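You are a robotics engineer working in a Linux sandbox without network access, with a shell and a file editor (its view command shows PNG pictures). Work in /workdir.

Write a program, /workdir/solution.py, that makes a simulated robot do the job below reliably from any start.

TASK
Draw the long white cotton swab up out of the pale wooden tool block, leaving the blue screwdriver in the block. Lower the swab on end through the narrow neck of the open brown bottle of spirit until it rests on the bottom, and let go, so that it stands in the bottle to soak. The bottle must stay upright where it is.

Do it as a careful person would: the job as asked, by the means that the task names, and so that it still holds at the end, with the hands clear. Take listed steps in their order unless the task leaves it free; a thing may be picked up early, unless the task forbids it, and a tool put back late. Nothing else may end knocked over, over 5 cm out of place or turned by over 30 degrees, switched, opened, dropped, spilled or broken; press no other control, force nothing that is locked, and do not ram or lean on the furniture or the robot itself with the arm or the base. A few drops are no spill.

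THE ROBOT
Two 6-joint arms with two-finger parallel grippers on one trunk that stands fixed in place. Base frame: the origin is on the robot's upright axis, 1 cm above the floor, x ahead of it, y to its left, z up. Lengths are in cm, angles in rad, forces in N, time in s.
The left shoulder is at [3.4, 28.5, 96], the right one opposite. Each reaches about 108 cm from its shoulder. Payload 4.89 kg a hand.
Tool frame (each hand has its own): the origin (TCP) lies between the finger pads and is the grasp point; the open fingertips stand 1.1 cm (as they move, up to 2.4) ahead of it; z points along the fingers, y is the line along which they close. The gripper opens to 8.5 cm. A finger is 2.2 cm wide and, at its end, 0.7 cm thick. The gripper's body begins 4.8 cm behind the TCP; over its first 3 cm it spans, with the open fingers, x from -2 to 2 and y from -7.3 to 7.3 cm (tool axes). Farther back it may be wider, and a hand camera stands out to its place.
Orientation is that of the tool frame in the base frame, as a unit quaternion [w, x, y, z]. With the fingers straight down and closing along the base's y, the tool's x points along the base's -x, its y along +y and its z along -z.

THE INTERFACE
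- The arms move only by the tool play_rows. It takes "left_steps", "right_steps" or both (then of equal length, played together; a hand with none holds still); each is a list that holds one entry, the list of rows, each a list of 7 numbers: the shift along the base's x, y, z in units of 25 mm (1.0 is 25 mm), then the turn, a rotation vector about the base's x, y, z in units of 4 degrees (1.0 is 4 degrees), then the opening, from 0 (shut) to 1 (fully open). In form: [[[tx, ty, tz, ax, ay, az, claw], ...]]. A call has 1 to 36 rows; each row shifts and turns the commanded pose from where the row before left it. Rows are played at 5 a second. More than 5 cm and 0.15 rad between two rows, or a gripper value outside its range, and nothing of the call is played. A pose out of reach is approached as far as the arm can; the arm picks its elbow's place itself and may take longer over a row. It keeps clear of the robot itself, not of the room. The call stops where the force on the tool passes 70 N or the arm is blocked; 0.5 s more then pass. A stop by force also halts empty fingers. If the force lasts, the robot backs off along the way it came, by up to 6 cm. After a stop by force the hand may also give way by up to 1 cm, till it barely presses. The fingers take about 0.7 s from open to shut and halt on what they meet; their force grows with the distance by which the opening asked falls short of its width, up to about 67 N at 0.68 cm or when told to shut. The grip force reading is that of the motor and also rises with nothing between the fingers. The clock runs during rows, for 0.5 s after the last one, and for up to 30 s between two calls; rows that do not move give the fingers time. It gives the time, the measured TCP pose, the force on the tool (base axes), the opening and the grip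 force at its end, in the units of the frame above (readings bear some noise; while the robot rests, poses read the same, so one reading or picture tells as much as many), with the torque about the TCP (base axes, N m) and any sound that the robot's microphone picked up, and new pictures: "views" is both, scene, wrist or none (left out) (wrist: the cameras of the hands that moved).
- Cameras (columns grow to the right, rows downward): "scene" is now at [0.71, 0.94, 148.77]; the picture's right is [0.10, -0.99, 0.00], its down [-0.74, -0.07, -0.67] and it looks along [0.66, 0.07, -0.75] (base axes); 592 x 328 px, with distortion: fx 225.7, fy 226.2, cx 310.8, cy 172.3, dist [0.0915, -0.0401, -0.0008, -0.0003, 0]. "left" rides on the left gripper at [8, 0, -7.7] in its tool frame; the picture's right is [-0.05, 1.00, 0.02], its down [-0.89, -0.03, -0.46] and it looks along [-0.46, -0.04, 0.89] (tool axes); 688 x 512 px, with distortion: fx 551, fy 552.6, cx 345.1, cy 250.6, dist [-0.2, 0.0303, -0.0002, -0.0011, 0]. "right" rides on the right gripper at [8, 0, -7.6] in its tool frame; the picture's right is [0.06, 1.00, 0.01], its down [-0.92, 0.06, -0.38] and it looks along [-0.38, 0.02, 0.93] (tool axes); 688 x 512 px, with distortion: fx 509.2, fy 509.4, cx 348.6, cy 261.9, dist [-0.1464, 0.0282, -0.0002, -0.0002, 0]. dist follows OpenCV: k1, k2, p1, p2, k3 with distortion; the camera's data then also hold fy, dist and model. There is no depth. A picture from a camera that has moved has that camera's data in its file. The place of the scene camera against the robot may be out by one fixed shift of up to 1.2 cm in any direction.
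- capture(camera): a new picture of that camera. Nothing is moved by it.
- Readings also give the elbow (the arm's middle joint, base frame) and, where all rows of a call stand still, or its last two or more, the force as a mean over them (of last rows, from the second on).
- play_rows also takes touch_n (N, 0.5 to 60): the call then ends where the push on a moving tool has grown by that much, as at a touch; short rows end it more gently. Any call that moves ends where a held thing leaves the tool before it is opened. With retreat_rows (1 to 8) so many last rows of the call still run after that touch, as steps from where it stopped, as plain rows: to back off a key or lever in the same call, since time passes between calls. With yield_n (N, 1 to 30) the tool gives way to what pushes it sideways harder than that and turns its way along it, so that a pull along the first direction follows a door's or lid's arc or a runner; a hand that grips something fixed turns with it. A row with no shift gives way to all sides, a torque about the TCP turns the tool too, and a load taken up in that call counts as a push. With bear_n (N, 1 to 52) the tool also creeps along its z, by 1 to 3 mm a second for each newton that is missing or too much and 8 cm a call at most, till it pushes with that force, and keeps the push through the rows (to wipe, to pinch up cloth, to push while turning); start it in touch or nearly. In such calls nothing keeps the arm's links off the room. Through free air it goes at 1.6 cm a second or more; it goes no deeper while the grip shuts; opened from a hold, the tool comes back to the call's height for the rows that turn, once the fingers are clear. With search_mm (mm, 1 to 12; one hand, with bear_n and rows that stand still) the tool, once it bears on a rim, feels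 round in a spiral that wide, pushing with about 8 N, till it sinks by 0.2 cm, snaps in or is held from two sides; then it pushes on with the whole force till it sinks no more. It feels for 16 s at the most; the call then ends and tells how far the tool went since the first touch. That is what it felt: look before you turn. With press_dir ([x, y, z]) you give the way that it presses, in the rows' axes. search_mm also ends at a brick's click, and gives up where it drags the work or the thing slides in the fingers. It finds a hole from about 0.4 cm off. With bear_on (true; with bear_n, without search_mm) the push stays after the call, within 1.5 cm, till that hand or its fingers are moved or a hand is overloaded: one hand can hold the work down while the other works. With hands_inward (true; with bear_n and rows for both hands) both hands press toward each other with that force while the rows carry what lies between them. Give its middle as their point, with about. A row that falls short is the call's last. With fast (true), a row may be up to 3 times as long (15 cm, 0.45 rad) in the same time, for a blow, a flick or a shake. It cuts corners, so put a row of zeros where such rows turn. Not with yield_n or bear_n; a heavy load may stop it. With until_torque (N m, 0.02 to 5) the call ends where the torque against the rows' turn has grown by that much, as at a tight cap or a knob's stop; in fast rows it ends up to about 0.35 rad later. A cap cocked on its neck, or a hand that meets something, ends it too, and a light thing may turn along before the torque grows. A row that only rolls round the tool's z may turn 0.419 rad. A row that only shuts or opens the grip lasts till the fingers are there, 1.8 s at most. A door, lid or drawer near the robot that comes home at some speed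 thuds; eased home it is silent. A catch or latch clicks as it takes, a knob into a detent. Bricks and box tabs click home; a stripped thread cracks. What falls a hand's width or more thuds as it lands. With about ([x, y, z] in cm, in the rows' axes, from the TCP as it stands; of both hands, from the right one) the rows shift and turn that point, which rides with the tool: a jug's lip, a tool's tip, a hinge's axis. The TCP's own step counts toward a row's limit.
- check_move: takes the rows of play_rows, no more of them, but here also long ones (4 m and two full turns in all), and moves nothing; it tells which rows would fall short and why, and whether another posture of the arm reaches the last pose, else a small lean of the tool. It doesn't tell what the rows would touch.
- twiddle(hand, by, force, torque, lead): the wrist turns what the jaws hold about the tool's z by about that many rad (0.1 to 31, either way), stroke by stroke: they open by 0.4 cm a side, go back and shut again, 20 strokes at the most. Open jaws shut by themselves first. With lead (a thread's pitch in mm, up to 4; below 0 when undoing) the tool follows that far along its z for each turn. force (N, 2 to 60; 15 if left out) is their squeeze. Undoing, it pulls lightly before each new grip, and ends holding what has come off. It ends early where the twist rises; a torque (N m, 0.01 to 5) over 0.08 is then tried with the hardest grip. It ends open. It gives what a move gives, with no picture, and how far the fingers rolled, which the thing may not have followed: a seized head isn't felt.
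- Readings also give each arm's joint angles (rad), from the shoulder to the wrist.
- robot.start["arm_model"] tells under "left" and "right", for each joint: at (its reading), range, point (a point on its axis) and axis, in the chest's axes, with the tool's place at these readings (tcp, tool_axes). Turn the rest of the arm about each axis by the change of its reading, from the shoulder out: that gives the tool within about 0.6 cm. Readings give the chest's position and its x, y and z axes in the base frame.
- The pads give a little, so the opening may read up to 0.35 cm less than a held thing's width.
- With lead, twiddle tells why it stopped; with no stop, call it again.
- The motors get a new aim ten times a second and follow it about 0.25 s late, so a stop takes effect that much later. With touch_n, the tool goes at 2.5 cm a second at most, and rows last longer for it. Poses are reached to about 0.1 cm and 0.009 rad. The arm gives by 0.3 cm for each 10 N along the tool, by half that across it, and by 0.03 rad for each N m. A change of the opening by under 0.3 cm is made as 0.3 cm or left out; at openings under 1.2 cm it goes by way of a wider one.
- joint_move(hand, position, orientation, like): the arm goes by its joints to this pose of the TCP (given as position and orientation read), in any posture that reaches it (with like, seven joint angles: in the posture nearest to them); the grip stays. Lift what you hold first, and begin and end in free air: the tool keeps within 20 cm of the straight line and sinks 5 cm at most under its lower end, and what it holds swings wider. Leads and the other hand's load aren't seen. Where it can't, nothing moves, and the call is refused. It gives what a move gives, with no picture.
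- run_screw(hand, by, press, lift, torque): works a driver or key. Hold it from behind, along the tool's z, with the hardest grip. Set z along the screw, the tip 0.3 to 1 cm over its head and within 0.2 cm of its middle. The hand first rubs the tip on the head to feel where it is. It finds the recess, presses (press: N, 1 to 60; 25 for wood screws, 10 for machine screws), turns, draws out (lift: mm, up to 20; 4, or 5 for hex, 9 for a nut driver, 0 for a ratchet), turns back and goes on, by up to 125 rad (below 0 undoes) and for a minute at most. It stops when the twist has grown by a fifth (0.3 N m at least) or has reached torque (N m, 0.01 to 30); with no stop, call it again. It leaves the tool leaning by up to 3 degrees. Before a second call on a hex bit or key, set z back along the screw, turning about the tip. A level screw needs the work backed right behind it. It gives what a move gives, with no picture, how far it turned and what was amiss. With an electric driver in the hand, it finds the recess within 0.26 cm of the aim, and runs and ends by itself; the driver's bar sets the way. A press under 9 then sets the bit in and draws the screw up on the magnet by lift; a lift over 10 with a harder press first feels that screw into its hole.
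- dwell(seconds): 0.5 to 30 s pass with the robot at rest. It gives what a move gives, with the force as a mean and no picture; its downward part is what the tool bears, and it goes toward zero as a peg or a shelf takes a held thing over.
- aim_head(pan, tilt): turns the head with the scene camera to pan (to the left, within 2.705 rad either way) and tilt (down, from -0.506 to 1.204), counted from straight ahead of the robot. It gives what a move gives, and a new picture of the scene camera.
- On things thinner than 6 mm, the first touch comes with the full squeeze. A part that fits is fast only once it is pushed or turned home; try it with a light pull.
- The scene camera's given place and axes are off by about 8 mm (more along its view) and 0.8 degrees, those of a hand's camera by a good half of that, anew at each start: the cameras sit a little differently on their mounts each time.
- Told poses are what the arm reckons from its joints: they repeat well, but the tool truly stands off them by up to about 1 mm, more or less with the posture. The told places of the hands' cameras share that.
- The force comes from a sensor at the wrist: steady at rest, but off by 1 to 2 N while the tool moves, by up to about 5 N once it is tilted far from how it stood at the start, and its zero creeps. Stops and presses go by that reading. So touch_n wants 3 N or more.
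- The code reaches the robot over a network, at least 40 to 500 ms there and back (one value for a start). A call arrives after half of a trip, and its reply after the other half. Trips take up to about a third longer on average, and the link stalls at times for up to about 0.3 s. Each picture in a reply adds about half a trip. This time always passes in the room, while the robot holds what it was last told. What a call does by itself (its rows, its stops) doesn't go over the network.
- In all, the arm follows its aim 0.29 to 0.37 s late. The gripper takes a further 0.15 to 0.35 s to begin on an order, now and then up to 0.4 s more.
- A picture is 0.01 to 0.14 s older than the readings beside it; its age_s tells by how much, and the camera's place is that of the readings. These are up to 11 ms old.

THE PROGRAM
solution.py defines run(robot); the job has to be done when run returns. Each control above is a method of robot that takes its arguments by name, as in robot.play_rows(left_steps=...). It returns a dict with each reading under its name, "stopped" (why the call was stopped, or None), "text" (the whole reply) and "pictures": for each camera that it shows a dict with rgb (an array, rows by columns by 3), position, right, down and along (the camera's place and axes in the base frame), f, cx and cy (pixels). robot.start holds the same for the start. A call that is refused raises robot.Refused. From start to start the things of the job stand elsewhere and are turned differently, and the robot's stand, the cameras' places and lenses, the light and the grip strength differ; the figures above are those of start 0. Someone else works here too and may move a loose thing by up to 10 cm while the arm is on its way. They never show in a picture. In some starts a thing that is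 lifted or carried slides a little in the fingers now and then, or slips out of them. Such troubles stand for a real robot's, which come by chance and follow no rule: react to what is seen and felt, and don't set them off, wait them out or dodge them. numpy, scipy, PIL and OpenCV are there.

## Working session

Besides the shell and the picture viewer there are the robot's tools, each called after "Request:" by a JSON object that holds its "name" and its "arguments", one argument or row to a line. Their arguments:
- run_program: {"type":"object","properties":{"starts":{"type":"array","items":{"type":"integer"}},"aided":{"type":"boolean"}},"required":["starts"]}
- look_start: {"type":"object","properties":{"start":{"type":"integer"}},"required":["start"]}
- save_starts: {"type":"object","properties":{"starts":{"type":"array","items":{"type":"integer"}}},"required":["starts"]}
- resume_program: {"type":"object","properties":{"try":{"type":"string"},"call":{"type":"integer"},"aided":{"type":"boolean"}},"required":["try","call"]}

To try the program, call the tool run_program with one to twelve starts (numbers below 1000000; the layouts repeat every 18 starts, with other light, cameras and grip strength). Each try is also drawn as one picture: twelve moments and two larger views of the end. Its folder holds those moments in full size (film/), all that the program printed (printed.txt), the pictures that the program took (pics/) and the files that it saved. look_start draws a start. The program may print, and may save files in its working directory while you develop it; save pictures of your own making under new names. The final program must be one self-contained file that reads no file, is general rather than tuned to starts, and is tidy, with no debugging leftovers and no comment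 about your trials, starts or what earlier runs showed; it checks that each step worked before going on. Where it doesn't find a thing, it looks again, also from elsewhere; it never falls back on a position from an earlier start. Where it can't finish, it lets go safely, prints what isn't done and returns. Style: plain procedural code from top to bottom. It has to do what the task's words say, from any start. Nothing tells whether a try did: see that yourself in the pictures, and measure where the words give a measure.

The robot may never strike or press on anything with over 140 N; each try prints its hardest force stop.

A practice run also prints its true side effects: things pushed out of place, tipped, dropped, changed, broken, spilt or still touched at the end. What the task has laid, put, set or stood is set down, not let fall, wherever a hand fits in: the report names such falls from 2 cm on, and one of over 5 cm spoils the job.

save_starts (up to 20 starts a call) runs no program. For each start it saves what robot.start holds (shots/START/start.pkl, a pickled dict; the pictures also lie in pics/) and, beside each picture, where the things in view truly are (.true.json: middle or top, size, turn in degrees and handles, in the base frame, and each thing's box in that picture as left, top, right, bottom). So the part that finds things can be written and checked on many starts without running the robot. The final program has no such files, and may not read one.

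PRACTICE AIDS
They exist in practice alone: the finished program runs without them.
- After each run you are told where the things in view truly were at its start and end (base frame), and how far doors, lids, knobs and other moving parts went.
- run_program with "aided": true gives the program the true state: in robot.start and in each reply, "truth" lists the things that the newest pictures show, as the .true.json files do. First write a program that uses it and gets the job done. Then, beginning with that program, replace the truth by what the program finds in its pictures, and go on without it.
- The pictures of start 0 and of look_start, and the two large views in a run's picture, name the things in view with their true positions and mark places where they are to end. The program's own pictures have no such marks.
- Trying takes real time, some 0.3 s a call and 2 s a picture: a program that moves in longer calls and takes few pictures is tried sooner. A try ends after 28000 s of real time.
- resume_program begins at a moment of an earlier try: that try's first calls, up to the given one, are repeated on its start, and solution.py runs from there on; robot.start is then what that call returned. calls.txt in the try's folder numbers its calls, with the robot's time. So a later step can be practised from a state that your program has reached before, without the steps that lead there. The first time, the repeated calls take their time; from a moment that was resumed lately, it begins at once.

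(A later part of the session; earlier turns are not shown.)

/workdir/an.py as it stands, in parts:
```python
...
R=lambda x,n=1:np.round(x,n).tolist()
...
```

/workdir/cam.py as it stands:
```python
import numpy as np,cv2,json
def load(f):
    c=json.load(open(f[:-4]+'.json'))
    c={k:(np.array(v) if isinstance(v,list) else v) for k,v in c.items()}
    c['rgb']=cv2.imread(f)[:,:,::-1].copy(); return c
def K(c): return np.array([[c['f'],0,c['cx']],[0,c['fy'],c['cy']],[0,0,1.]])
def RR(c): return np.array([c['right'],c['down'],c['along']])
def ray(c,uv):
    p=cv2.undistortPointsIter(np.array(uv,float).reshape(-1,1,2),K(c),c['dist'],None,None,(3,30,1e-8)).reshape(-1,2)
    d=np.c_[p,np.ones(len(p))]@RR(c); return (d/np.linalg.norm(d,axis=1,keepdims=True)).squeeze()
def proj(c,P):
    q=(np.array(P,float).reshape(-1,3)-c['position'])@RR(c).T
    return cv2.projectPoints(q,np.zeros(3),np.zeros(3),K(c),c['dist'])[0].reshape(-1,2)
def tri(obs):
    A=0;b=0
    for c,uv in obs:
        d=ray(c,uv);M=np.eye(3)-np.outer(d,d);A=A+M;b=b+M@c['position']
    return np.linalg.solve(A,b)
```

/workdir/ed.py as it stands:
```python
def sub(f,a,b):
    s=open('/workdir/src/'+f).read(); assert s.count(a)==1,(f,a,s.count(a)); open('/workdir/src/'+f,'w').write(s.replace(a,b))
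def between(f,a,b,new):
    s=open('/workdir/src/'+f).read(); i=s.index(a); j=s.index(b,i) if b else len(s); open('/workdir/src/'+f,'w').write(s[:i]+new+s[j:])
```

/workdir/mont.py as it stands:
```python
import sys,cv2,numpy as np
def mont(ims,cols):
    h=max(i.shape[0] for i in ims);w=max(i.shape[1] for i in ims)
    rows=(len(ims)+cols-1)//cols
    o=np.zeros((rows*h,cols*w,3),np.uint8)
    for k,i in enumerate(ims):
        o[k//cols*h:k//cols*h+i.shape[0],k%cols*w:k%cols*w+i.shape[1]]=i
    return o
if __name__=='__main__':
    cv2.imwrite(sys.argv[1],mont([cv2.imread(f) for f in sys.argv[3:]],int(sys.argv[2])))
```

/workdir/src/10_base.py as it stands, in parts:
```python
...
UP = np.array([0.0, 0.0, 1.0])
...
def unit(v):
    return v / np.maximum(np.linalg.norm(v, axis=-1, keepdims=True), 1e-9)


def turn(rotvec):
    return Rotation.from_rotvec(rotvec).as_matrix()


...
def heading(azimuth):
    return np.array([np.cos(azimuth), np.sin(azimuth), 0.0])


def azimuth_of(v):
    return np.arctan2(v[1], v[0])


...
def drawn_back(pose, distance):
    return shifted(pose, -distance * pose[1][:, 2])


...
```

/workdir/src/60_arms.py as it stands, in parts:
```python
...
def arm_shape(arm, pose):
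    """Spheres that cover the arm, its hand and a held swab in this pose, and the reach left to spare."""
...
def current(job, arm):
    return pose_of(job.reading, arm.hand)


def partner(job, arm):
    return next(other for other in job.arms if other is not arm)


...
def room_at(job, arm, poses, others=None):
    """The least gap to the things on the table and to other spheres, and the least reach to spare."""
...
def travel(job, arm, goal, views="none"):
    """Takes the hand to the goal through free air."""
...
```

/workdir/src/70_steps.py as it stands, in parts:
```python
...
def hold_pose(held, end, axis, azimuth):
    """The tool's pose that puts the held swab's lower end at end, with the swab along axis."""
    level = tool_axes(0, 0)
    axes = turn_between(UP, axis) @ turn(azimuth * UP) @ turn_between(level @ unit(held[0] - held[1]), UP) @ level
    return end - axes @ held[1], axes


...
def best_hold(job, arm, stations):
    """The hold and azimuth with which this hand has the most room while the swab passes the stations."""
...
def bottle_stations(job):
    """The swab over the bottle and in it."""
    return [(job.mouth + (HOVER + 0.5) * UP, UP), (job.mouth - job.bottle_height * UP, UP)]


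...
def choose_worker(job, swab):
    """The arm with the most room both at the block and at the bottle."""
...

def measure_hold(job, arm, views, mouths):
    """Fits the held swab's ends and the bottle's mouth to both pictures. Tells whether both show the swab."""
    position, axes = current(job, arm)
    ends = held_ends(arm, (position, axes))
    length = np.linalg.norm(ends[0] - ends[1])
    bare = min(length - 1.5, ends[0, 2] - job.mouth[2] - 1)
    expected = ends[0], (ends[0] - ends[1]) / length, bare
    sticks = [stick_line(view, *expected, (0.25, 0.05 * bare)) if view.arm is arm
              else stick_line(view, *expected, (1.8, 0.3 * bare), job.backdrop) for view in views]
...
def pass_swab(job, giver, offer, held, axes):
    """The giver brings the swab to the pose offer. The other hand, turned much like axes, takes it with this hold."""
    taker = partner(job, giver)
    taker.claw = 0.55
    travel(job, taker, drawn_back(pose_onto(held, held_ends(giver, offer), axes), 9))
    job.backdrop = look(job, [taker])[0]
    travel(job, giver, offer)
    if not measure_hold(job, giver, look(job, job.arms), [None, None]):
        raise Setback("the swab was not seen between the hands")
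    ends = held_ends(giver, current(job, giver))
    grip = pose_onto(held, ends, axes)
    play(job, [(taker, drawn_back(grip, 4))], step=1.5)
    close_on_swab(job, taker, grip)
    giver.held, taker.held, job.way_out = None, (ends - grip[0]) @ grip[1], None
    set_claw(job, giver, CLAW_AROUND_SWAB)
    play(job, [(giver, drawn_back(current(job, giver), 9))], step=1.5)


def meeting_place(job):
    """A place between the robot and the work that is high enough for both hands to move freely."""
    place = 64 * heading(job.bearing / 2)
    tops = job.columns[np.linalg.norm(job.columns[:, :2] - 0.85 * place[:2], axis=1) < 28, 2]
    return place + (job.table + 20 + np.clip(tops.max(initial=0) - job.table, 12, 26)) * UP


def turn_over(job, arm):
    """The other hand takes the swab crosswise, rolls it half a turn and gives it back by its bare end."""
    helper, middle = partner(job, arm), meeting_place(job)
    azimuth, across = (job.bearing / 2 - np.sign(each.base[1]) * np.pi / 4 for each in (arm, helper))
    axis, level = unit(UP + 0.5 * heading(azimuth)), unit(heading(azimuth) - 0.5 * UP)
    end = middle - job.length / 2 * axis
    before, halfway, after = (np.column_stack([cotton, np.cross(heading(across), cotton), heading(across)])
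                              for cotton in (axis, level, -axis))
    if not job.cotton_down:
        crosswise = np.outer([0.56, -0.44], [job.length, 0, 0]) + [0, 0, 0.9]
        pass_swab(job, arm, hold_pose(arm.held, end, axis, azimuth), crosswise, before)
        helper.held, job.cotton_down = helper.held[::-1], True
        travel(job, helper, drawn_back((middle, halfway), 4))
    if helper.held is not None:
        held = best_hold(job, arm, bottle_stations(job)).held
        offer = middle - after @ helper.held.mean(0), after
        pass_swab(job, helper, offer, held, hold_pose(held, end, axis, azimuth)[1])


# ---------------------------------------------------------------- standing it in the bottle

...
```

```bash
cd /workdir && cat t13.py devtail.py build.sh ed.py an.py; ls runs jobs | head -150
```

```text
# dry run of the turning and the carry with a perfect robot
from dev import *
import dev
G=run.__globals__
def setpose(job,arm,pose):
    q=Rotation.from_matrix(pose[1]).as_quat(); job.reading[arm.hand+'_position']=pose[0]; job.reading[arm.hand+'_orientation']=np.r_[q[3],q[:3]]
def play(job,moves,step=3,**k):
    for arm,pose in moves:
        if arm.held is not None: job.carry+=np.linalg.norm(pose[0]-current(job,arm)[0])
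        for p in poses_between(current(job,arm),pose,2):
            setpose(job,arm,p)
            S=[arm_shape(SimpleNamespace(**{**vars(a),'held':None}),current(job,a)) for a in job.arms]
            job.gaps.append(gap_between(S[0][0],S[1][0])); job.spare=min(job.spare,S[0][1],S[1][1])
    job.n+=1; return True
def set_claw(job,arm,c): arm.claw=c; job.marks.append(round(float(job.gaps[-1]),1))
G.update(play=play,set_claw=set_claw,look=lambda j,a:[None]*2,measure_hold=lambda *a:True,holds_something=lambda *a:True)
seen=set()
for n in sorted((int(f[5:-4]) for f in glob.glob('jobs/*.pkl')),key=lambda n:(n%18,n)):
    if n%18 in seen and len(sys.argv)<2: continue
    seen.add(n%18)
    job,swab=pickle.load(open(f'jobs/{n}.pkl','rb')); job.gaps=[];job.marks=[];job.spare=99;job.n=0;job.carry=0;job.cotton_down=False
    try:
        arm=choose_worker(job,swab); park(job,partner(job,arm)); p=best_hold(job,arm,block_stations(job,swab))
        setpose(job,arm,hold_pose(p.held,*p.stations[3],p.azimuth)); arm.held=p.held; arm.claw=0; job.n=0; t=time.time()
        job.columns = cut_down(job.columns, swab.top, 3.5, job.table + 4)
        turn_over(job,arm); partner(job,arm).claw=1.
        post_watcher(job,arm,best_azimuth(job,arm,arm.held,bottle_stations(job))[1],[]); r='ok'
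    except Setback as e: r=str(e)
    T=lambda h:round(np.degrees(np.arctan2(*(h[1]-h[0])[[0,2]])))
    print(n%18,n,arm.hand,r,'tilts',T(p.held),T(holder(job).held),'calls',job.n,'gaps',job.marks[::2],f'min {min(job.gaps):.1f} spare {job.spare:.1f} carry {job.carry:.0f} h {meeting_place(job)[2]-job.table:.0f} cpu {time.time()-t:.1f}')


# ==== development wrapper
import pickle as _pk, time as _time, traceback as _tb
_LOG=[]; _NOTES=[]
def _fmt(x):
    if isinstance(x,np.ndarray): return str(np.round(x,2).tolist()) if x.size<10 else f'<{x.shape}>'
    if isinstance(x,(float,np.floating)): return f'{x:.2f}'
    if isinstance(x,SimpleNamespace):
        if hasattr(x,'tone'): return 'view:'+x.arm.hand
        if hasattr(x,'hand'): return x.hand
        return '{'+' '.join(f'{k}={_fmt(v)}' for k,v in vars(x).items() if k not in('poses','normal','stations'))+'}'
    if isinstance(x,(list,tuple)): return '('+', '.join(_fmt(v) for v in x)+')'
    return str(x)
def _note(t): _NOTES.append(f'[{len(_LOG)-1}] {t}')
_STACK=[]
def _trace(name):
    f=globals()[name]
    def g(*a,**k):
        quiet=any(n in("swab_between","standing_swab",'bottles_in','lying_swab','top_near') for n in _STACK)
        _STACK.append(name)
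        try: r=f(*a,**k)
        except Setback as e: _note(f'{name} !! {e}'); raise
        finally: _STACK.pop()
        extra=_fmt(a[1].held) +_fmt(a[0].mouth) if name=='measure_hold' else _fmt((a[0].mouth,a[0].bottle_height,a[0].table)) if name in('survey','measure_bottle') else _fmt([(x.hand,x.held,a[0].reading[x.hand+'_opening'],a[0].reading[x.hand+'_ft_force']) for x in a[0].arms]) if name in('pass_swab','take_swab','close_on_swab') else ''
        if not quiet: _note(f'{name} -> {_fmt(r)} {extra}')
        if name in('measure_swab','measure_hold','measure_bottle','lower_to_bottom','enter_neck','plan_grip','take_swab'):
            _LOG[-1].setdefault('ev',[]).append((name,dict(vars(r)) if name=='measure_swab' else _fmt(r),a[0].mouth,[(x.hand,x.held) for x in a[0].arms if x.held is not None]))
        return r
    globals()[name]=g
for _n in 'camera_error top_near bottles_in mouth_near standing_swab lying_swab survey choose_worker pass_swab meeting_place stands_in_bottle close_on_swab heads_near off_centre put_back stick_line swab_between measure_swab take_swab measure_bottle measure_hold centre_over_mouth enter_neck lower_to_bottom let_go'.split():
    if _n in globals(): _trace(_n)
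class _Proxy:
    def __init__(s,r): s._r=r; s.start=r.start; s.Refused=r.Refused; _LOG.append({k:v for k,v in r.start.items() if k!='pictures'})
    def __getattr__(s,n):
        def call(**k):
            r=getattr(s._r,n)(**k)
            e={a:b for a,b in r.items() if a!='pictures'}; e['pics']={c:np.array(p['position']) for c,p in r.get('pictures',{}).items()}; e['in']=list(_STACK); _LOG.append(e)
            known=('clock','left','right','chest','head pan')
            odd=[l for l in r['text'].split('\n') if not l.startswith(known)]
            if r['stopped'] or odd: _note(f"t={r['clock']} STOP {[(r[h+'_opening'],r[h+'_ft_force']) for h in HANDS]} {[o[:130] for o in odd]}")
            return r
        return call
_run=run
def run(robot):
    t=_time.process_time()
    try: _run(_Proxy(robot))
    except Exception: _note(_tb.format_exc()); raise
    finally:
        _note(f'cpu {_time.process_time()-t:.0f}')
        _pk.dump(_LOG,open('log.pkl','wb')); open('notes.txt','w').write('\n'.join(_NOTES)+'\n')
cd /workdir; cat src/*.py > solution.py; [ "$1" = final ] || cat devtail.py >> solution.py; python3 -c "import solution"
def sub(f,a,b):
    s=open('/workdir/src/'+f).read(); assert s.count(a)==1,(f,a,s.count(a)); open('/workdir/src/'+f,'w').write(s.replace(a,b))
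def between(f,a,b,new):
    s=open('/workdir/src/'+f).read(); i=s.index(a); j=s.index(b,i) if b else len(s); open('/workdir/src/'+f,'w').write(s[:i]+new+s[j:])
import sys,glob,pickle,numpy as np
from scipy.spatial.transform import Rotation
def natural(fs): return sorted(fs,key=lambda f:(f.split('_start')[0],int(f.split('_start')[1].split('/')[0].split('_')[0])))
def heading(a): return np.array([np.cos(a),np.sin(a),0])
UP=np.array([0,0,1.])
def true_swab(t):
    a=np.radians(t['yaw']+180); k=np.radians(180-t['tilt']); u=heading(a)*np.sin(k)+UP*np.cos(k)
    return np.array(t['centre'])+u*t['size'][2]/2,u,t['size'][2]
def pose_of(r,h):
    w,x,y,z=r[h+'_orientation']; return np.array(r[h+'_position']),Rotation.from_quat([x,y,z,w]).as_matrix()
R=lambda x,n=1:np.round(x,n).tolist()
if __name__=='__main__':
  for d in natural(glob.glob(f'runs/{sys.argv[1]}*')):
    try: L=pickle.load(open(d+'/log.pkl','rb'))
    except Exception as e: print(d,'no log',open(d+'/printed.txt').read()[-300:]); continue
    T={};o=[];prev={}
    for i,r in enumerate(L):
        for t in r.get('truth',[]) if (r.get('pics') or i==0) else []:
            if 'centre' in t:
                T[t['name']]=t
                if t['name'] in('spirit bottle','wooden tool block','small screwdriver'):
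                    if t['name'] in prev and np.linalg.norm(np.array(prev[t['name']])-t['centre'])>.5: o.append(f"[{i}]MOVED {t['name']} {R(np.array(t['centre'])-prev[t['name']])}")
                    prev[t['name']]=t['centre']
        for name,res,mouth,held in r.get('ev',[]):
            if name=='plan_grip' and not any('arm=' in x for x in o): o.append(res.split(' held')[0][1:])
            if name=='measure_swab' and 'cotton swab' in T:
                top,u,l=true_swab(T['cotton swab']); o.append(f"sw{R(res['top']-top)} {np.degrees(np.arccos(min(1,res['axis']@u))):.0f}°")
            if name=='measure_bottle' and 'spirit bottle' in T:
                b=T['spirit bottle']; o.append(f"mo{R(mouth-[*b['centre'][:2],b['foot_top_z'][1]])}")
            if name=='measure_hold' and 'cotton swab' in T and held:
                s=T['cotton swab'];b=T['spirit bottle'];p,A=pose_of(r,held[0][0])
                o.append(f"hov{R(np.array(s['centre'][:2])-b['centre'][:2])}t{s['tilt']} ez{(p+A@held[0][1]['end'])[2]-s['foot_top_z'][0]:.1f}")
            if name=='lower_to_bottom': o.append(f"F{[r[h+'_ft_force'][2] for h,_ in held]} tilt{[round(np.degrees(np.arccos(-pose_of(r,h)[1][2,2]))) for h,_ in held]}")
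    print(d[5:],f"t={L[-1]['clock']:.0f} n={len(L)}",' '.join(o).replace(', ',','),'|',open(d+'/printed.txt').read().strip().replace('\n',' / ')[-400:])
jobs:
101.pkl
102.pkl
103.pkl
104.pkl
105.pkl
106.pkl
107.pkl
108.pkl
109.pkl
110.pkl
111.pkl
112.pkl
113.pkl
114.pkl
115.pkl
116.pkl
117.pkl
118.pkl
119.pkl
120.pkl
121.pkl
122.pkl
123.pkl
124.pkl
125.pkl
126.pkl
127.pkl
128.pkl
129.pkl
25.pkl
27.pkl
28.pkl
29.pkl
30.pkl
31.pkl
32.pkl
33.pkl
34.pkl
35.pkl
36.pkl
37.pkl

runs:
002_start1
003_start0
004_start0
006_start10
006_start11
006_start12
006_start13
006_start16
006_start17
006_start2
006_start4
006_start6
006_start7
006_start8
006_start9
007_start0
008_start1
008_start2
008_start3
008_start4
008_start5
008_start6
008_start7
008_start8
008_start9
009_start10
009_start11
009_start12
009_start13
009_start14
009_start15
009_start16
009_start17
009_start18
009_start19
009_start20
009_start8
010_start21
010_start22
010_start23
010_start24
010_start25
010_start26
010_start3
010_start8
011_start25
011_start27
011_start28
011_start29
011_start30
011_start31
011_start32
011_start33
011_start34
011_start35
011_start36
011_start37
012_start101
012_start102
012_start103
012_start104
012_start105
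012_start106
012_start107
012_start108
012_start109
012_start110
012_start111
012_start33
013_start107
014_start105
015_start108
016_start106
016_start107
016_start112
016_start113
016_start114
016_start115
016_start116
016_start117
016_start118
016_start119
016_start120
016_start121
017_start110
017_start116
017_start122
017_start123
017_start124
017_start125
017_start126
017_start127
017_start128
017_start129
017_start25
017_start36
```

```bash
cd /workdir && cat dev.py mkjobs.py tl.py; time python3 t13.py; ls runs/017_start122 runs/017_start122/film
```

```text
import glob,json,pickle,os,time,sys
import cam
for f in sorted(glob.glob('/workdir/src/*.py')): exec(compile(open(f).read(),f,'exec'))
from mont import mont
def load_run(d):
    log=pickle.load(open(d+'/log.pkl','rb'))
    T={}
    for r in log:
        for t in r.get('truth',[]):
            if 'centre' in t: T[t['name']+(str(t['size']) if t['name']=='book' else '')]=t
            elif t['name']=='spirit bottle': T['floor']=t
    return log,T
def survey_views(d,cal=True):
    log,T=load_run(d); V={}
    for h in HANDS:
        arm=SimpleNamespace(hand=h,camera_error=np.zeros(3))
        mk=lambda:[make_view(arm,dict(r,pictures={h:cam.load(f)})) for r,f in zip(log[2:5],sorted(glob.glob(f'{d}/pics/*_{h}.png'))[1:4])]
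        if cal:
            f=f'{d}/cal_{h}.npy'
            if not os.path.exists(f): np.save(f,camera_error(mk(),log[2][h+'_opening']))
            arm.camera_error=np.load(f)
        V[h]=mk()
    return V,T,log
def up(im): return np.ascontiguousarray(np.clip(im,0,255).astype(np.uint8)[::-1,::-1,::-1])
def natural(fs): return sorted(fs,key=lambda f:(f.split('_start')[0],int(f.split('_start')[1].split('/')[0])))
import re
from an import true_swab,R
def all_views(d):
    """[(call index, stack, view, truth dict)] for every hand picture of a run"""
    L=pickle.load(open(d+'/log.pkl','rb'))
    errs=[np.array(eval(l.split('->')[1])) for l in open(d+'/notes.txt') if 'camera_error' in l]
    arms={h:SimpleNamespace(hand=h,camera_error=e) for h,e in zip(HANDS,errs)}
    files={h:sorted(glob.glob(f'{d}/pics/*_{h}.png'))[1:] for h in HANDS}
    out=[];T={}
    for i,r in enumerate(L):
        for t in r.get('truth',[]) if (i==0 or r['pics']) else []:
            if 'centre' in t: T[t['name']]=t
        if i==0: continue
        for h in HANDS:
            if h in r['pics'] and files[h]:
                f=files[h].pop(0)
                out.append(SimpleNamespace(i=i,stack=r['in'],file=f,hand=h,r=r,T=dict(T),get=lambda r=r,h=h,f=f:make_view(arms[h],dict(r,pictures={h:cam.load(f)}))))
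    return out
def runs(*ps): return natural(sum((glob.glob(f'/workdir/runs/{p}*') for p in ps),[]))
class Halt(BaseException): pass
def replay(d,upto):
    """runs the current src on the logged replies; gives the frames' locals when call upto+1 is asked for"""
    L=pickle.load(open(d+'/log.pkl','rb')); files={h:sorted(glob.glob(f'{d}/pics/*_{h}.png')) for h in HANDS}
    class Fake:
        class Refused(Exception): pass
        n=0
        start=dict(L[0],pictures={h:cam.load(files[h].pop(0)) for h in HANDS})
        def __getattr__(s,name):
            def call(**k):
                s.n+=1
                if s.n>upto or s.n>=len(L):
                    f=sys._getframe(1); F={}
                    while f: F.setdefault(f.f_code.co_name,f.f_locals); f=f.f_back
                    raise Halt(F)
                return dict(L[s.n],pictures={h:cam.load(files[h].pop(0)) for h in L[s.n]['pics'] if h in HANDS})
            return call
    try: run(Fake())
    except Halt as e: return e.args[0]
from dev import *
from multiprocessing import Pool
def one(d):
    f='jobs/'+d.split('start')[1]+'.pkl'
    if os.path.exists(f): return
    n=[l for l in open(d+'/notes.txt') if '] survey ->' in l][0]
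    F=replay(d,int(n[1:n.index(']')]))['soak_swab']
    if 'swab' not in F: print('no',d); return
    job=F['job']; job.robot=None; job.reading={k:v for k,v in job.reading.items() if k!='pictures'}
    l=[l for l in open(d+'/notes.txt') if '] measure_swab ->' in l][0]
    top=np.array(eval(l.split('top=')[1].split(' axis')[0])); u=unit(np.array(eval(l.split('axis=')[1].split('}')[0])))
    pickle.dump((job,SimpleNamespace(top=top,axis=u)),open(f,'wb'))
if __name__=='__main__':
    cv2.setNumThreads(1); list(Pool(2).imap(one,runs(*sys.argv[1:])))
import sys,pickle,numpy as np
from an import *
L=pickle.load(open(f'runs/{sys.argv[1]}/log.pkl','rb'))
for i in range(int(sys.argv[2]),min(int(sys.argv[3])+1,len(L))):
    r=L[i]; s=[t for t in r.get('truth',[]) if t['name']=='cotton swab'] if r.get('pics') else []
    h=sys.argv[4]
    e=''
    if s:
        top,u,l=true_swab(s[0]); p,A=pose_of(r,h); e=f"top{R(top)} t{s[0]['tilt']} tool{R((top-p)@A)}{R((top-l*u-p)@A)}"
    print(i,r['clock'],(r.get('in') or [''])[-1],r[h+'_position'],r[h+'_opening'],r[h+'_grip_force'],r[h+'_ft_force'],'STOP' if r['stopped'] else '',e)
0 36 right there is no free way for the left hand tilts 45 45 calls 0 gaps [] min 19.4 spare 17.7 carry 0 h 32 cpu 3.2
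1 37 right there is no free way for the left hand tilts 40 40 calls 0 gaps [] min 20.0 spare 20.9 carry 0 h 32 cpu 3.2
2 110 right there is no free way for the left hand tilts 25 25 calls 0 gaps [] min 19.6 spare 21.0 carry 0 h 32 cpu 3.7
3 111 left there is no free way for the right hand tilts 30 30 calls 0 gaps [] min 19.7 spare 15.1 carry 0 h 33 cpu 3.3
4 112 right there is no free way for the left hand tilts 40 40 calls 0 gaps [] min 18.8 spare 15.0 carry 0 h 42 cpu 3.6
5 113 right there is no free way for the left hand tilts 40 40 calls 0 gaps [] min 19.2 spare 17.0 carry 0 h 32 cpu 2.1
6 114 left there is no free way for the right hand tilts 30 30 calls 0 gaps [] min 19.8 spare 15.1 carry 0 h 41 cpu 3.1
7 25 left there is no free way for the right hand tilts 45 45 calls 0 gaps [] min 19.5 spare 16.6 carry 0 h 33 cpu 3.6
8 116 right ok tilts 20 20 calls 13 gaps [3.9, 4.0] min 3.5 spare 2.1 carry 107 h 32 cpu 0.4
9 27 right there is no free way for the left hand tilts 35 35 calls 0 gaps [] min 20.2 spare 19.1 carry 0 h 41 cpu 2.6
10 28 right there is no free way for the left hand tilts 40 40 calls 0 gaps [] min 19.7 spare 23.3 carry 0 h 41 cpu 2.2
11 29 left there is no free way for the right hand tilts 20 20 calls 0 gaps [] min 20.1 spare 23.3 carry 0 h 32 cpu 2.5
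12 30 right there is no free way for the left hand tilts 20 20 calls 0 gaps [] min 19.1 spare 17.9 carry 0 h 41 cpu 2.3
13 31 right there is no free way for the left hand tilts 35 35 calls 0 gaps [] min 18.7 spare 20.3 carry 0 h 42 cpu 2.3
14 32 right there is no free way for the left hand tilts 40 40 calls 0 gaps [] min 19.1 spare 14.8 carry 0 h 42 cpu 2.2
15 33 right there is no free way for the left hand tilts 30 30 calls 0 gaps [] min 19.9 spare 23.3 carry 0 h 32 cpu 2.6
16 34 left there is no free way for the right hand tilts 30 30 calls 0 gaps [] min 19.1 spare 16.3 carry 0 h 32 cpu 2.4
17 35 left there is no free way for the right hand tilts 25 25 calls 0 gaps [] min 18.6 spare 15.4 carry 0 h 41 cpu 2.5
runs/017_start122:
calls.txt
film
film.png
log.pkl
notes.txt
pics
printed.txt
solution.py

runs/017_start122/film:
00_0s.png
01_15s.png
02_25s.png
03_40s.png
04_45s.png
05_58s.png
06_63s.png
07_75s.png
08_82s.png
09_95s.png
10_100s.png
11_110s.png
real	0m59.365s
user	0m53.047s
sys	0m5.879s
```

View /workdir/start0/pics/000_scene.png

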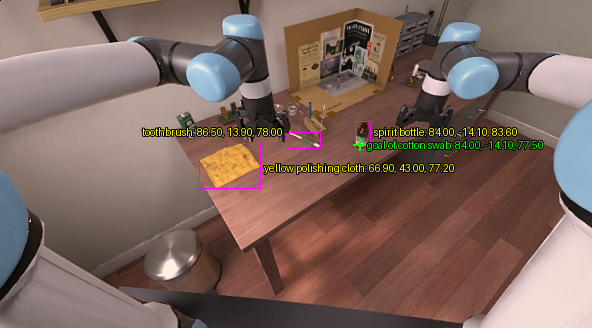

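```bash
cd /workdir && cat > t14.py <<'EOF'
from dev import *
def diag(arm,pose):
    position, axes = pose
    centre = position - arm.tool * axes[:, 2]
    span = max(np.linalg.norm((centre - arm.base)[:2]), abs(arm.side))
    across = heading(azimuth_of(centre - arm.base) - np.arcsin(arm.side / span) + np.pi / 2)
    link = unit(np.cross(axes[:, 2], across))
    return round(axes[:,2]@across,2), round(axes[:,0]@link,2), round(np.degrees(np.arctan2(-axes[:,1]@link,-axes[:,0]@link))), round(arm_shape(arm,pose)[1],1), R(link)
for n in (36,111,116):
    job,swab=pickle.load(open(f'jobs/{n}.pkl','rb'))
    print([ (a.hand,R(a.base),round(a.side,1),round(a.tool,1),round(a.wrist,1)) for a in job.arms], job.bearing, job.table)
    arm=choose_worker(job,swab)
    helper, middle = partner(job, arm), meeting_place(job)
    azimuth, across = (job.bearing / 2 - np.sign(each.base[1]) * np.pi / 4 for each in (arm, helper))
    axis, level = unit(UP + 0.5 * heading(azimuth)), unit(heading(azimuth) - 0.5 * UP)
    for cotton in (axis, level, -axis):
        A=np.column_stack([cotton, np.cross(heading(across), cotton), heading(across)])
        print(n,helper.hand,R(middle),diag(helper,drawn_back((middle,A),9)),diag(helper,(middle,A)))
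EOF
python3 t14.py
```

```text
[('left', [6.0, 42.0, 96.0], np.float64(-13.4), np.float64(24.2), np.float64(10.0)), ('right', [6.0, -42.0, 96.0], np.float64(13.4), np.float64(24.2), np.float64(10.0))] -0.05911372828366422 76.81889337586735
36 left [64.0, -1.9, 108.8] (np.float64(-0.6), np.float64(0.89), -153, np.float64(13.2), [-0.0, 0.0, 1.0]) (np.float64(-0.5), np.float64(0.89), -153, np.float64(22.2), [-0.0, 0.0, 1.0])
36 left [64.0, -1.9, 108.8] (np.float64(-0.6), np.float64(-0.45), -63, np.float64(13.2), [-0.0, 0.0, 1.0]) (np.float64(-0.5), np.float64(-0.45), -63, np.float64(22.2), [-0.0, 0.0, 1.0])
36 left [64.0, -1.9, 108.8] (np.float64(-0.6), np.float64(-0.89), 27, np.float64(13.2), [-0.0, 0.0, 1.0]) (np.float64(-0.5), np.float64(-0.89), 27, np.float64(22.2), [-0.0, 0.0, 1.0])
[('left', [6.0, 42.0, 96.0], np.float64(-13.4), np.float64(24.2), np.float64(10.0)), ('right', [6.0, -42.0, 96.0], np.float64(13.4), np.float64(24.2), np.float64(10.0))] 0.014678242191107777 82.12591368345699
111 right [64.0, 0.5, 115.5] (np.float64(0.6), np.float64(0.89), 153, np.float64(13.3), [0.0, -0.0, 1.0]) (np.float64(0.5), np.float64(0.89), 153, np.float64(22.2), [0.0, -0.0, 1.0])
111 right [64.0, 0.5, 115.5] (np.float64(0.6), np.float64(-0.45), 63, np.float64(13.3), [0.0, -0.0, 1.0]) (np.float64(0.5), np.float64(-0.45), 63, np.float64(22.2), [0.0, -0.0, 1.0])
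111 right [64.0, 0.5, 115.5] (np.float64(0.6), np.float64(-0.89), -27, np.float64(13.3), [0.0, -0.0, 1.0]) (np.float64(0.5), np.float64(-0.89), -27, np.float64(22.2), [0.0, -0.0, 1.0])
[('left', [6.0, 42.0, 96.0], np.float64(-13.4), np.float64(24.2), np.float64(10.0)), ('right', [6.0, -42.0, 96.0], np.float64(13.4), np.float64(24.2), np.float64(10.0))] -0.8291276119183199 79.59126288918628
116 left [58.6, -25.8, 111.6] (np.float64(-0.65), np.float64(0.89), -153, np.float64(27.1), [-0.0, 0.0, 1.0]) (np.float64(-0.58), np.float64(0.89), -153, np.float64(18.8), [-0.0, 0.0, 1.0])
116 left [58.6, -25.8, 111.6] (np.float64(-0.65), np.float64(-0.45), -63, np.float64(27.1), [-0.0, 0.0, 1.0]) (np.float64(-0.58), np.float64(-0.45), -63, np.float64(18.8), [-0.0, 0.0, 1.0])
116 left [58.6, -25.8, 111.6] (np.float64(-0.65), np.float64(-0.89), 27, np.float64(27.1), [-0.0, 0.0, 1.0]) (np.float64(-0.58), np.float64(-0.89), 27, np.float64(18.8), [-0.0, 0.0, 1.0])
```

```bash
cd /workdir && python3 - <<'EOF'
from ed import *
sub('70_steps.py','''        crosswise = np.outer([0.56, -0.44], [job.length, 0, 0]) + [0, 0, 0.9]
''','''        crosswise = np.outer([0.56, -0.44], [job.length, 0, 0]) + [0, 0, 0.9]
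        travel(job, helper, drawn_back((middle, halfway), 9))
''')
EOF
time python3 t13.py
```

```text
0 36 right there is no free way for the right hand tilts 45 90 calls 7 gaps [3.4] min 3.0 spare 7.4 carry 28 h 32 cpu 1.5
1 37 right there is no free way for the right hand tilts 40 90 calls 7 gaps [3.0] min 3.0 spare 7.0 carry 29 h 32 cpu 1.5
2 110 right there is no free way for the right hand tilts 25 90 calls 7 gaps [2.7] min 2.7 spare 0.8 carry 27 h 32 cpu 1.6
3 111 left there is no free way for the left hand tilts 30 90 calls 7 gaps [3.4] min 2.9 spare -5.2 carry 26 h 33 cpu 0.5
4 112 right there is no free way for the right hand tilts 40 90 calls 8 gaps [3.2] min 3.1 spare -3.2 carry 36 h 42 cpu 0.5
5 113 right ok tilts 40 25 calls 14 gaps [3.3, 3.5] min 3.2 spare 2.0 carry 76 h 32 cpu 0.3
6 114 left there is no free way for the left hand tilts 30 30 calls 2 gaps [] min 19.8 spare 10.1 carry 0 h 41 cpu 2.5
7 25 left there is no free way for the left hand tilts 45 90 calls 7 gaps [3.0] min 2.7 spare 5.7 carry 29 h 33 cpu 1.5
8 116 right ok tilts 20 20 calls 14 gaps [3.9, 4.0] min 3.5 spare 2.1 carry 107 h 32 cpu 0.3
9 27 right there is no free way for the left hand tilts 35 35 calls 0 gaps [] min 20.2 spare 19.1 carry 0 h 41 cpu 1.9
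10 28 right there is no free way for the right hand tilts 40 90 calls 9 gaps [2.7] min 2.7 spare 4.9 carry 39 h 41 cpu 1.3
11 29 left there is no free way for the left hand tilts 20 90 calls 7 gaps [3.2] min 3.2 spare -1.8 carry 27 h 32 cpu 0.5
12 30 right there is no free way for the right hand tilts 20 20 calls 2 gaps [] min 6.5 spare 0.5 carry 0 h 41 cpu 1.5
13 31 right there is no free way for the right hand tilts 35 90 calls 7 gaps [2.6] min 2.6 spare -1.5 carry 34 h 42 cpu 0.5
14 32 right there is no free way for the right hand tilts 40 90 calls 8 gaps [3.6] min 3.1 spare -4.5 carry 35 h 42 cpu 0.5
15 33 right there is no free way for the right hand tilts 30 90 calls 7 gaps [3.1] min 2.8 spare 5.2 carry 25 h 32 cpu 1.5
16 34 left ok tilts 30 45 calls 14 gaps [3.5, 3.6] min 3.3 spare -0.5 carry 66 h 32 cpu 0.3
17 35 left there is no free way for the left hand tilts 25 90 calls 7 gaps [2.9] min 2.9 spare -2.1 carry 42 h 41 cpu 0.5
real	0m28.613s
user	0m27.342s
sys	0m1.388s
```

```bash
cd /workdir && cat > t15.py <<'EOF'
from dev import *
seen=set(); J=[]
for n in sorted((int(f[5:-4]) for f in glob.glob('jobs/*.pkl')),key=lambda n:(n%18,n)):
    if n%18 in seen: continue
    seen.add(n%18); job,swab=pickle.load(open(f'jobs/{n}.pkl','rb')); arm=choose_worker(job,swab)
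    c=job.columns; 
    tall=c[c[:,2]>job.table+15]
    d=np.linalg.norm(tall[:,:2]-[50,0],axis=1)
    print(n%18,n,arm.hand,'table',round(job.table),'bearing',round(job.bearing,2),'swab',R(swab.top,0),'mouth',R(job.mouth,0),'near tall',R(tall[np.argsort(d)[:3]]-[0,0,job.table],0),'xmin',np.sort(c[:,0])[1:4])
EOF
python3 t15.py
```

```text
0 36 right table 77 bearing -0.06 swab [91.0, 4.0, 93.0] mouth [84.0, -14.0, 90.0] near tall [[90.0, 3.0, 15.0], [91.0, 3.0, 15.0], [91.0, 4.0, 15.0]] xmin [80. 80. 81.]
1 37 right table 73 bearing -0.07 swab [91.0, 4.0, 88.0] mouth [78.0, -15.0, 85.0] near tall [[128.0, 16.0, 19.0], [128.0, 17.0, 20.0], [128.0, 18.0, 18.0]] xmin [74. 74. 74.]
2 110 right table 72 bearing -0.03 swab [89.0, -1.0, 86.0] mouth [75.0, -5.0, 84.0] near tall [[81.0, -16.0, 20.0], [82.0, -15.0, 20.0], [81.0, -17.0, 20.0]] xmin [54. 54. 55.]
3 111 left table 82 bearing 0.01 swab [85.0, 9.0, 99.0] mouth [80.0, -6.0, 96.0] near tall [[84.0, 8.0, 16.0], [85.0, 8.0, 16.0], [85.0, 9.0, 16.0]] xmin [75. 75. 75.]
4 112 right table 80 bearing -0.11 swab [92.0, 0.0, 97.0] mouth [97.0, -22.0, 93.0] near tall [[70.0, -3.0, 22.0], [70.0, -4.0, 22.0], [71.0, -2.0, 21.0]] xmin [68. 69. 70.]
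5 113 right table 73 bearing -0.2 swab [95.0, -2.0, 89.0] mouth [93.0, -35.0, 85.0] near tall [] xmin [89. 89. 89.]
6 114 left table 78 bearing 0.13 swab [89.0, 22.0, 95.0] mouth [85.0, 2.0, 92.0] near tall [[62.0, 13.0, 16.0], [63.0, 12.0, 20.0], [63.0, 13.0, 21.0]] xmin [62. 62. 62.]
7 25 left table 80 bearing -0.01 swab [91.0, 1.0, 96.0] mouth [76.0, -2.0, 93.0] near tall [[90.0, 0.0, 16.0], [90.0, 1.0, 16.0], [90.0, 2.0, 16.0]] xmin [65. 65. 65.]
8 116 right table 80 bearing -0.83 swab [71.0, -56.0, 96.0] mouth [66.0, -94.0, 93.0] near tall [[55.0, -50.0, 17.0], [54.0, -51.0, 17.0], [55.0, -51.0, 18.0]] xmin [50. 51. 51.]
9 27 right table 73 bearing -0.06 swab [87.0, 6.0, 87.0] mouth [83.0, -18.0, 84.0] near tall [[67.0, 2.0, 19.0], [67.0, 3.0, 21.0], [68.0, 2.0, 21.0]] xmin [67. 67. 67.]
10 28 right table 70 bearing 0.01 swab [86.0, 13.0, 84.0] mouth [92.0, -12.0, 81.0] near tall [[67.0, 8.0, 18.0], [67.0, 9.0, 20.0], [66.0, 11.0, 21.0]] xmin [64. 65. 65.]
11 29 left table 70 bearing -0.02 swab [85.0, 9.0, 85.0] mouth [73.0, -12.0, 82.0] near tall [[88.0, -12.0, 19.0], [88.0, -13.0, 20.0], [88.0, -14.0, 20.0]] xmin [65. 66. 67.]
12 30 right table 77 bearing -0.07 swab [88.0, 1.0, 93.0] mouth [94.0, -14.0, 90.0] near tall [[67.0, -11.0, 20.0], [68.0, -10.0, 20.0], [67.0, -12.0, 20.0]] xmin [66. 66. 67.]
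13 31 right table 73 bearing 0.01 swab [90.0, 7.0, 88.0] mouth [85.0, -6.0, 85.0] near tall [[67.0, 12.0, 20.0], [66.0, 14.0, 19.0], [67.0, 13.0, 21.0]] xmin [66. 66. 66.]
14 32 right table 82 bearing -0.14 swab [88.0, 6.0, 99.0] mouth [85.0, -29.0, 95.0] near tall [[65.0, 4.0, 22.0], [65.0, 5.0, 22.0], [66.0, 2.0, 22.0]] xmin [64. 65. 65.]
15 33 right table 71 bearing -0.09 swab [86.0, 2.0, 86.0] mouth [76.0, -17.0, 83.0] near tall [[91.0, -15.0, 22.0], [92.0, -13.0, 21.0], [92.0, -14.0, 21.0]] xmin [72. 72. 72.]
16 34 left table 78 bearing 0.07 swab [91.0, 21.0, 94.0] mouth [93.0, -8.0, 91.0] near tall [[91.0, 22.0, 15.0], [98.0, 5.0, 20.0], [98.0, 6.0, 20.0]] xmin [81. 81. 81.]
17 35 left table 71 bearing 0.19 swab [93.0, 23.0, 85.0] mouth [98.0, 12.0, 82.0] near tall [[62.0, 22.0, 21.0], [61.0, 23.0, 21.0], [63.0, 22.0, 21.0]] xmin [51. 52. 52.]
```

```bash
cd /workdir && python3 - <<'EOF'
from ed import *
sub('70_steps.py','unit(UP + 0.5 * heading(azimuth)), unit(heading(azimuth) - 0.5 * UP)','unit(UP - 0.5 * heading(azimuth)), -unit(heading(azimuth) + 0.5 * UP)')
sub('70_steps.py','place = 64 * heading','place = 60 * heading')
EOF
time python3 t13.py
```

```text
0 36 right ok tilts 45 20 calls 16 gaps [3.4, 3.9] min 3.0 spare 2.3 carry 91 h 32 cpu 0.5
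1 37 right ok tilts 40 20 calls 16 gaps [3.0, 3.2] min 3.0 spare 2.4 carry 87 h 32 cpu 0.4
2 110 right ok tilts 25 20 calls 14 gaps [2.7, 3.2] min 2.7 spare 5.3 carry 55 h 32 cpu 0.4
3 111 left ok tilts 30 35 calls 16 gaps [3.4, 3.9] min 2.9 spare 8.4 carry 66 h 32 cpu 0.4
4 112 right ok tilts 40 45 calls 16 gaps [3.2, 4.0] min 3.1 spare 1.6 carry 111 h 42 cpu 0.6
5 113 right ok tilts 40 25 calls 16 gaps [3.3, 3.5] min 3.2 spare 2.6 carry 112 h 32 cpu 0.4
6 114 left ok tilts 30 30 calls 16 gaps [3.3, 3.9] min 2.9 spare 8.9 carry 84 h 41 cpu 0.4
7 25 left ok tilts 45 20 calls 16 gaps [3.0, 3.9] min 2.7 spare 1.6 carry 81 h 33 cpu 0.5
8 116 right there is no free way for the right hand tilts 20 90 calls 7 gaps [3.9] min 3.5 spare -1.6 carry 37 h 32 cpu 0.5
9 27 right ok tilts 35 20 calls 20 gaps [2.8, 3.4] min 2.3 spare 0.9 carry 103 h 41 cpu 3.8
10 28 right ok tilts 40 30 calls 17 gaps [2.7, 3.1] min 2.7 spare 6.2 carry 92 h 41 cpu 0.4
11 29 left ok tilts 20 20 calls 16 gaps [3.2, 3.3] min 3.2 spare 0.5 carry 57 h 32 cpu 0.4
12 30 right ok tilts 20 25 calls 15 gaps [2.9, 3.8] min 2.7 spare 0.5 carry 82 h 41 cpu 0.3
13 31 right ok tilts 35 20 calls 16 gaps [2.6, 3.4] min 2.6 spare 4.1 carry 85 h 42 cpu 0.4
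14 32 right ok tilts 40 20 calls 16 gaps [3.6, 4.1] min 3.1 spare 0.5 carry 105 h 42 cpu 0.4
15 33 right ok tilts 30 20 calls 14 gaps [3.1, 3.3] min 2.8 spare 6.1 carry 58 h 32 cpu 0.4
16 34 left ok tilts 30 45 calls 16 gaps [3.5, 3.6] min 3.3 spare 5.7 carry 89 h 32 cpu 0.4
17 35 left ok tilts 25 30 calls 14 gaps [2.9, 3.1] min 2.9 spare 3.9 carry 92 h 41 cpu 0.4
real	0m20.989s
user	0m20.245s
sys	0m0.928s
```

```bash
cd /workdir && python3 - <<'EOF'
from ed import *
between('70_steps.py','def meeting_place','# ---------------------------------------------------------------- standing it in the bottle','''def plan_meeting(job, arm, held):
    """The swab's middle and axis, the hand's azimuth and the other hand's three rolls that leave the most room.

    The hands meet at a right angle, high over the table, and the swab leans toward the one that holds its end.
    """
    helper = partner(job, arm)
    plans = []
    for part, distance, aside, height in product((0.5, 0.8), (50, 56, 62), (-12, 0, 12), (36, 41, 46)):
        bearing = part * job.bearing
        azimuth, across = (bearing - np.sign(each.base[1]) * np.pi / 4 for each in (arm, helper))
        middle = turn(bearing * UP) @ [distance, aside, job.table + height]
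        axis, level = unit(UP - 0.5 * heading(azimuth)), -unit(heading(azimuth) + 0.5 * UP)
        rolls = [np.column_stack([x, np.cross(heading(across), x), heading(across)]) for x in (axis, level, -axis)]
        poses = [hold_pose(each, middle - job.length / 2 * axis, axis, azimuth) for each in (job.pick.held, held)]
        gap, spare = np.min([room_at(job, hand, [drawn_back(pose, back) for pose in stops for back in (0, STAND_OFF)])
                             for hand, stops in ((arm, poses), (helper, [(middle, axes) for axes in rolls]))], axis=0)
        merit = min(gap, 6) + 0.5 * min(spare, 8) - 0.1 * abs(height - 41) - 0.03 * np.linalg.norm(middle - job.mouth)
        plans.append((merit, middle, axis, azimuth, rolls))
    return max(plans, key=lambda plan: plan[0])[1:]


def turn_over(job, arm):
    """The other hand takes the swab crosswise, rolls it half a turn and gives it back by its bare end."""
    helper, held = partner(job, arm), best_hold(job, arm, bottle_stations(job)).held
    middle, axis, azimuth, (before, halfway, after) = plan_meeting(job, arm, held)
    end = middle - job.length / 2 * axis
    if not job.cotton_down:
        crosswise = np.outer([0.56, -0.44], [job.length, 0, 0]) + [0, 0, 0.9]
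        travel(job, helper, drawn_back((middle, halfway), STAND_OFF))
        pass_swab(job, arm, hold_pose(arm.held, end, axis, azimuth), crosswise, before)
        helper.held, job.cotton_down = helper.held[::-1], True
        travel(job, helper, drawn_back((middle, halfway), 4))
    if helper.held is not None:
        offer = middle - after @ helper.held.mean(0), after
        pass_swab(job, helper, offer, held, hold_pose(held, end, axis, azimuth)[1])


''')
sub('70_steps.py','''def measure_hold(job, arm, views, mouths):''','''STAND_OFF = 9.0         # how far an empty hand keeps back from the swab while the other one moves it


def measure_hold(job, arm, views, mouths):''')
sub('70_steps.py','axes), 9))','axes), STAND_OFF))')
sub('70_steps.py','drawn_back(current(job, giver), 9)','drawn_back(current(job, giver), STAND_OFF)')
EOF
sed -i 's/ h {meeting_place(job)\[2\]-job.table:.0f}/ at {R(plan_meeting(job,arm,p.held)[0]-job.table*UP,0)}/' t13.py; sed -i 's/meeting_place/plan_meeting/' devtail.py; time python3 t13.py all
```

```text
Traceback (most recent call last):
  File "/workdir/t13.py", line 26, in <module>
    turn_over(job,arm); partner(job,arm).claw=1.
    ~~~~~~~~~^^^^^^^^^
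  File "/workdir/src/70_steps.py", line 275, in turn_over
    middle, axis, azimuth, (before, halfway, after) = plan_meeting(job, arm, held)
                                                      ~~~~~~~~~~~~^^^^^^^^^^^^^^^^
  File "/workdir/src/70_steps.py", line 264, in plan_meeting
    poses = [hold_pose(each, middle - job.length / 2 * axis, axis, azimuth) for each in (job.pick.held, held)]
                                                                                         ^^^^^^^^
AttributeError: 'types.SimpleNamespace' object has no attribute 'pick'

real	0m1.126s
user	0m1.136s
sys	0m0.176s
```

```bash
cd /workdir && sed -i 's/p=best_hold(job,arm,block/p=job.pick=best_hold(job,arm,block/' t13.py; time python3 t13.py all
```

```text
0 36 right ok tilts 45 20 calls 16 gaps [3.4, 3.9] min 3.0 spare 6.4 carry 94 at [62.0, -2.0, 41.0] cpu 0.7
0 108 right ok tilts 45 20 calls 16 gaps [3.0, 3.8] min 2.7 spare 6.7 carry 95 at [62.0, -2.0, 41.0] cpu 0.7
0 126 right ok tilts 45 20 calls 16 gaps [3.6, 3.9] min 3.2 spare 6.4 carry 94 at [62.0, -2.0, 41.0] cpu 0.7
1 37 right ok tilts 40 20 calls 17 gaps [3.0, 3.2] min 3.0 spare 6.3 carry 94 at [62.0, -3.0, 41.0] cpu 0.7
1 109 right ok tilts 40 20 calls 17 gaps [3.2, 3.4] min 3.0 spare 6.3 carry 93 at [62.0, -4.0, 41.0] cpu 0.8
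1 127 right ok tilts 40 20 calls 17 gaps [2.8, 3.3] min 2.8 spare 6.2 carry 93 at [62.0, -3.0, 41.0] cpu 0.7
2 110 right ok tilts 25 20 calls 14 gaps [2.7, 3.2] min 2.7 spare 6.0 carry 62 at [62.0, -2.0, 41.0] cpu 0.7
2 128 right ok tilts 25 20 calls 14 gaps [3.4, 3.3] min 3.2 spare 6.1 carry 62 at [62.0, -2.0, 41.0] cpu 0.7
3 111 left there is no free way for the right hand tilts 30 30 calls 2 gaps [] min 19.7 spare 8.5 carry 0 at [62.0, -11.0, 41.0] cpu 1.1
3 129 left there is no free way for the right hand tilts 30 30 calls 2 gaps [] min 20.2 spare 8.5 carry 0 at [62.0, -11.0, 41.0] cpu 1.1
4 112 right ok tilts 40 45 calls 16 gaps [3.2, 4.0] min 3.1 spare 1.6 carry 129 at [62.0, -4.0, 41.0] cpu 2.0
5 113 right ok tilts 40 25 calls 14 gaps [3.3, 3.5] min 3.2 spare 2.6 carry 94 at [63.0, 2.0, 41.0] cpu 1.2
6 114 left ok tilts 30 30 calls 14 gaps [3.3, 3.9] min 2.9 spare 10.1 carry 76 at [63.0, -5.0, 41.0] cpu 1.3
7 25 left ok tilts 45 20 calls 16 gaps [3.0, 3.9] min 2.7 spare 5.7 carry 85 at [62.0, -0.0, 41.0] cpu 0.8
7 115 left ok tilts 45 25 calls 16 gaps [3.5, 4.0] min 3.3 spare 5.8 carry 85 at [62.0, -0.0, 41.0] cpu 0.7
8 116 right ok tilts 20 20 calls 14 gaps [3.9, 4.0] min 3.5 spare 2.1 carry 129 at [62.0, -14.0, 41.0] cpu 0.6
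9 27 right there is no free way for the left hand tilts 35 35 calls 2 gaps [] min 4.3 spare 0.9 carry 0 at [62.0, -3.0, 41.0] cpu 1.5
9 117 right there is no free way for the left hand tilts 35 35 calls 2 gaps [] min 4.3 spare 0.9 carry 0 at [62.0, -3.0, 41.0] cpu 1.5
10 28 right ok tilts 40 30 calls 17 gaps [2.7, 3.1] min 2.7 spare 6.3 carry 89 at [62.0, 0.0, 41.0] cpu 0.6
10 118 right ok tilts 40 25 calls 17 gaps [2.4, 3.0] min 2.4 spare 6.0 carry 89 at [62.0, 0.0, 41.0] cpu 0.7
11 29 left ok tilts 20 20 calls 17 gaps [3.2, 3.3] min 3.2 spare 4.6 carry 72 at [62.0, -1.0, 41.0] cpu 0.7
11 101 left ok tilts 20 20 calls 16 gaps [2.8, 3.2] min 2.8 spare 4.5 carry 72 at [62.0, -1.0, 41.0] cpu 0.6
11 119 left ok tilts 20 20 calls 17 gaps [3.2, 3.4] min 3.1 spare 4.9 carry 72 at [62.0, -1.0, 41.0] cpu 0.7
12 30 right ok tilts 20 25 calls 16 gaps [2.9, 3.8] min 2.7 spare 0.5 carry 85 at [62.0, -14.0, 41.0] cpu 0.6
12 102 right ok tilts 20 30 calls 15 gaps [3.5, 3.7] min 3.3 spare 0.6 carry 79 at [62.0, -14.0, 41.0] cpu 0.6
12 120 right ok tilts 20 25 calls 16 gaps [3.2, 3.6] min 3.1 spare 0.6 carry 85 at [62.0, -14.0, 41.0] cpu 0.7
13 31 right ok tilts 35 20 calls 18 gaps [2.6, 3.4] min 2.6 spare 2.9 carry 95 at [62.0, -12.0, 41.0] cpu 0.7
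13 103 right ok tilts 50 20 calls 16 gaps [3.0, 3.5] min 2.9 spare 3.7 carry 95 at [62.0, 0.0, 41.0] cpu 1.0
13 121 right ok tilts 40 20 calls 16 gaps [3.2, 3.4] min 3.0 spare 3.7 carry 95 at [62.0, 0.0, 41.0] cpu 0.7
14 32 right ok tilts 40 20 calls 16 gaps [3.6, 4.1] min 3.1 spare 0.5 carry 101 at [62.0, -4.0, 41.0] cpu 0.6
14 104 right ok tilts 40 20 calls 16 gaps [3.7, 4.2] min 3.3 spare 0.5 carry 124 at [63.0, 5.0, 41.0] cpu 1.4
14 122 right ok tilts 45 20 calls 16 gaps [3.0, 4.1] min 2.9 spare 1.7 carry 123 at [63.0, 5.0, 41.0] cpu 1.4
15 33 right ok tilts 30 20 calls 15 gaps [3.1, 3.3] min 2.8 spare 9.2 carry 66 at [62.0, -5.0, 41.0] cpu 0.7
15 105 right ok tilts 30 20 calls 17 gaps [3.0, 3.4] min 3.0 spare 9.4 carry 75 at [62.0, -5.0, 41.0] cpu 0.7
15 123 right ok tilts 30 20 calls 15 gaps [2.9, 3.3] min 2.9 spare 9.2 carry 66 at [62.0, -5.0, 41.0] cpu 0.6
16 34 left ok tilts 30 45 calls 14 gaps [3.5, 3.6] min 3.3 spare 5.7 carry 85 at [63.0, -8.0, 41.0] cpu 1.2
16 106 left ok tilts 30 45 calls 14 gaps [3.5, 3.7] min 3.0 spare 5.7 carry 85 at [63.0, -8.0, 41.0] cpu 1.3
16 124 left ok tilts 30 45 calls 14 gaps [3.8, 3.6] min 3.4 spare 5.6 carry 85 at [63.0, -9.0, 41.0] cpu 1.2
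17 35 left ok tilts 25 30 calls 14 gaps [2.9, 3.1] min 2.9 spare 3.9 carry 88 at [61.0, 9.0, 41.0] cpu 0.6
17 107 left ok tilts 30 30 calls 14 gaps [2.9, 3.0] min 2.7 spare 3.1 carry 87 at [62.0, 6.0, 41.0] cpu 0.6
17 125 left ok tilts 30 30 calls 14 gaps [3.0, 3.1] min 2.9 spare 3.4 carry 89 at [62.0, 6.0, 41.0] cpu 0.5
real	0m58.556s
user	0m57.845s
sys	0m0.883s
```

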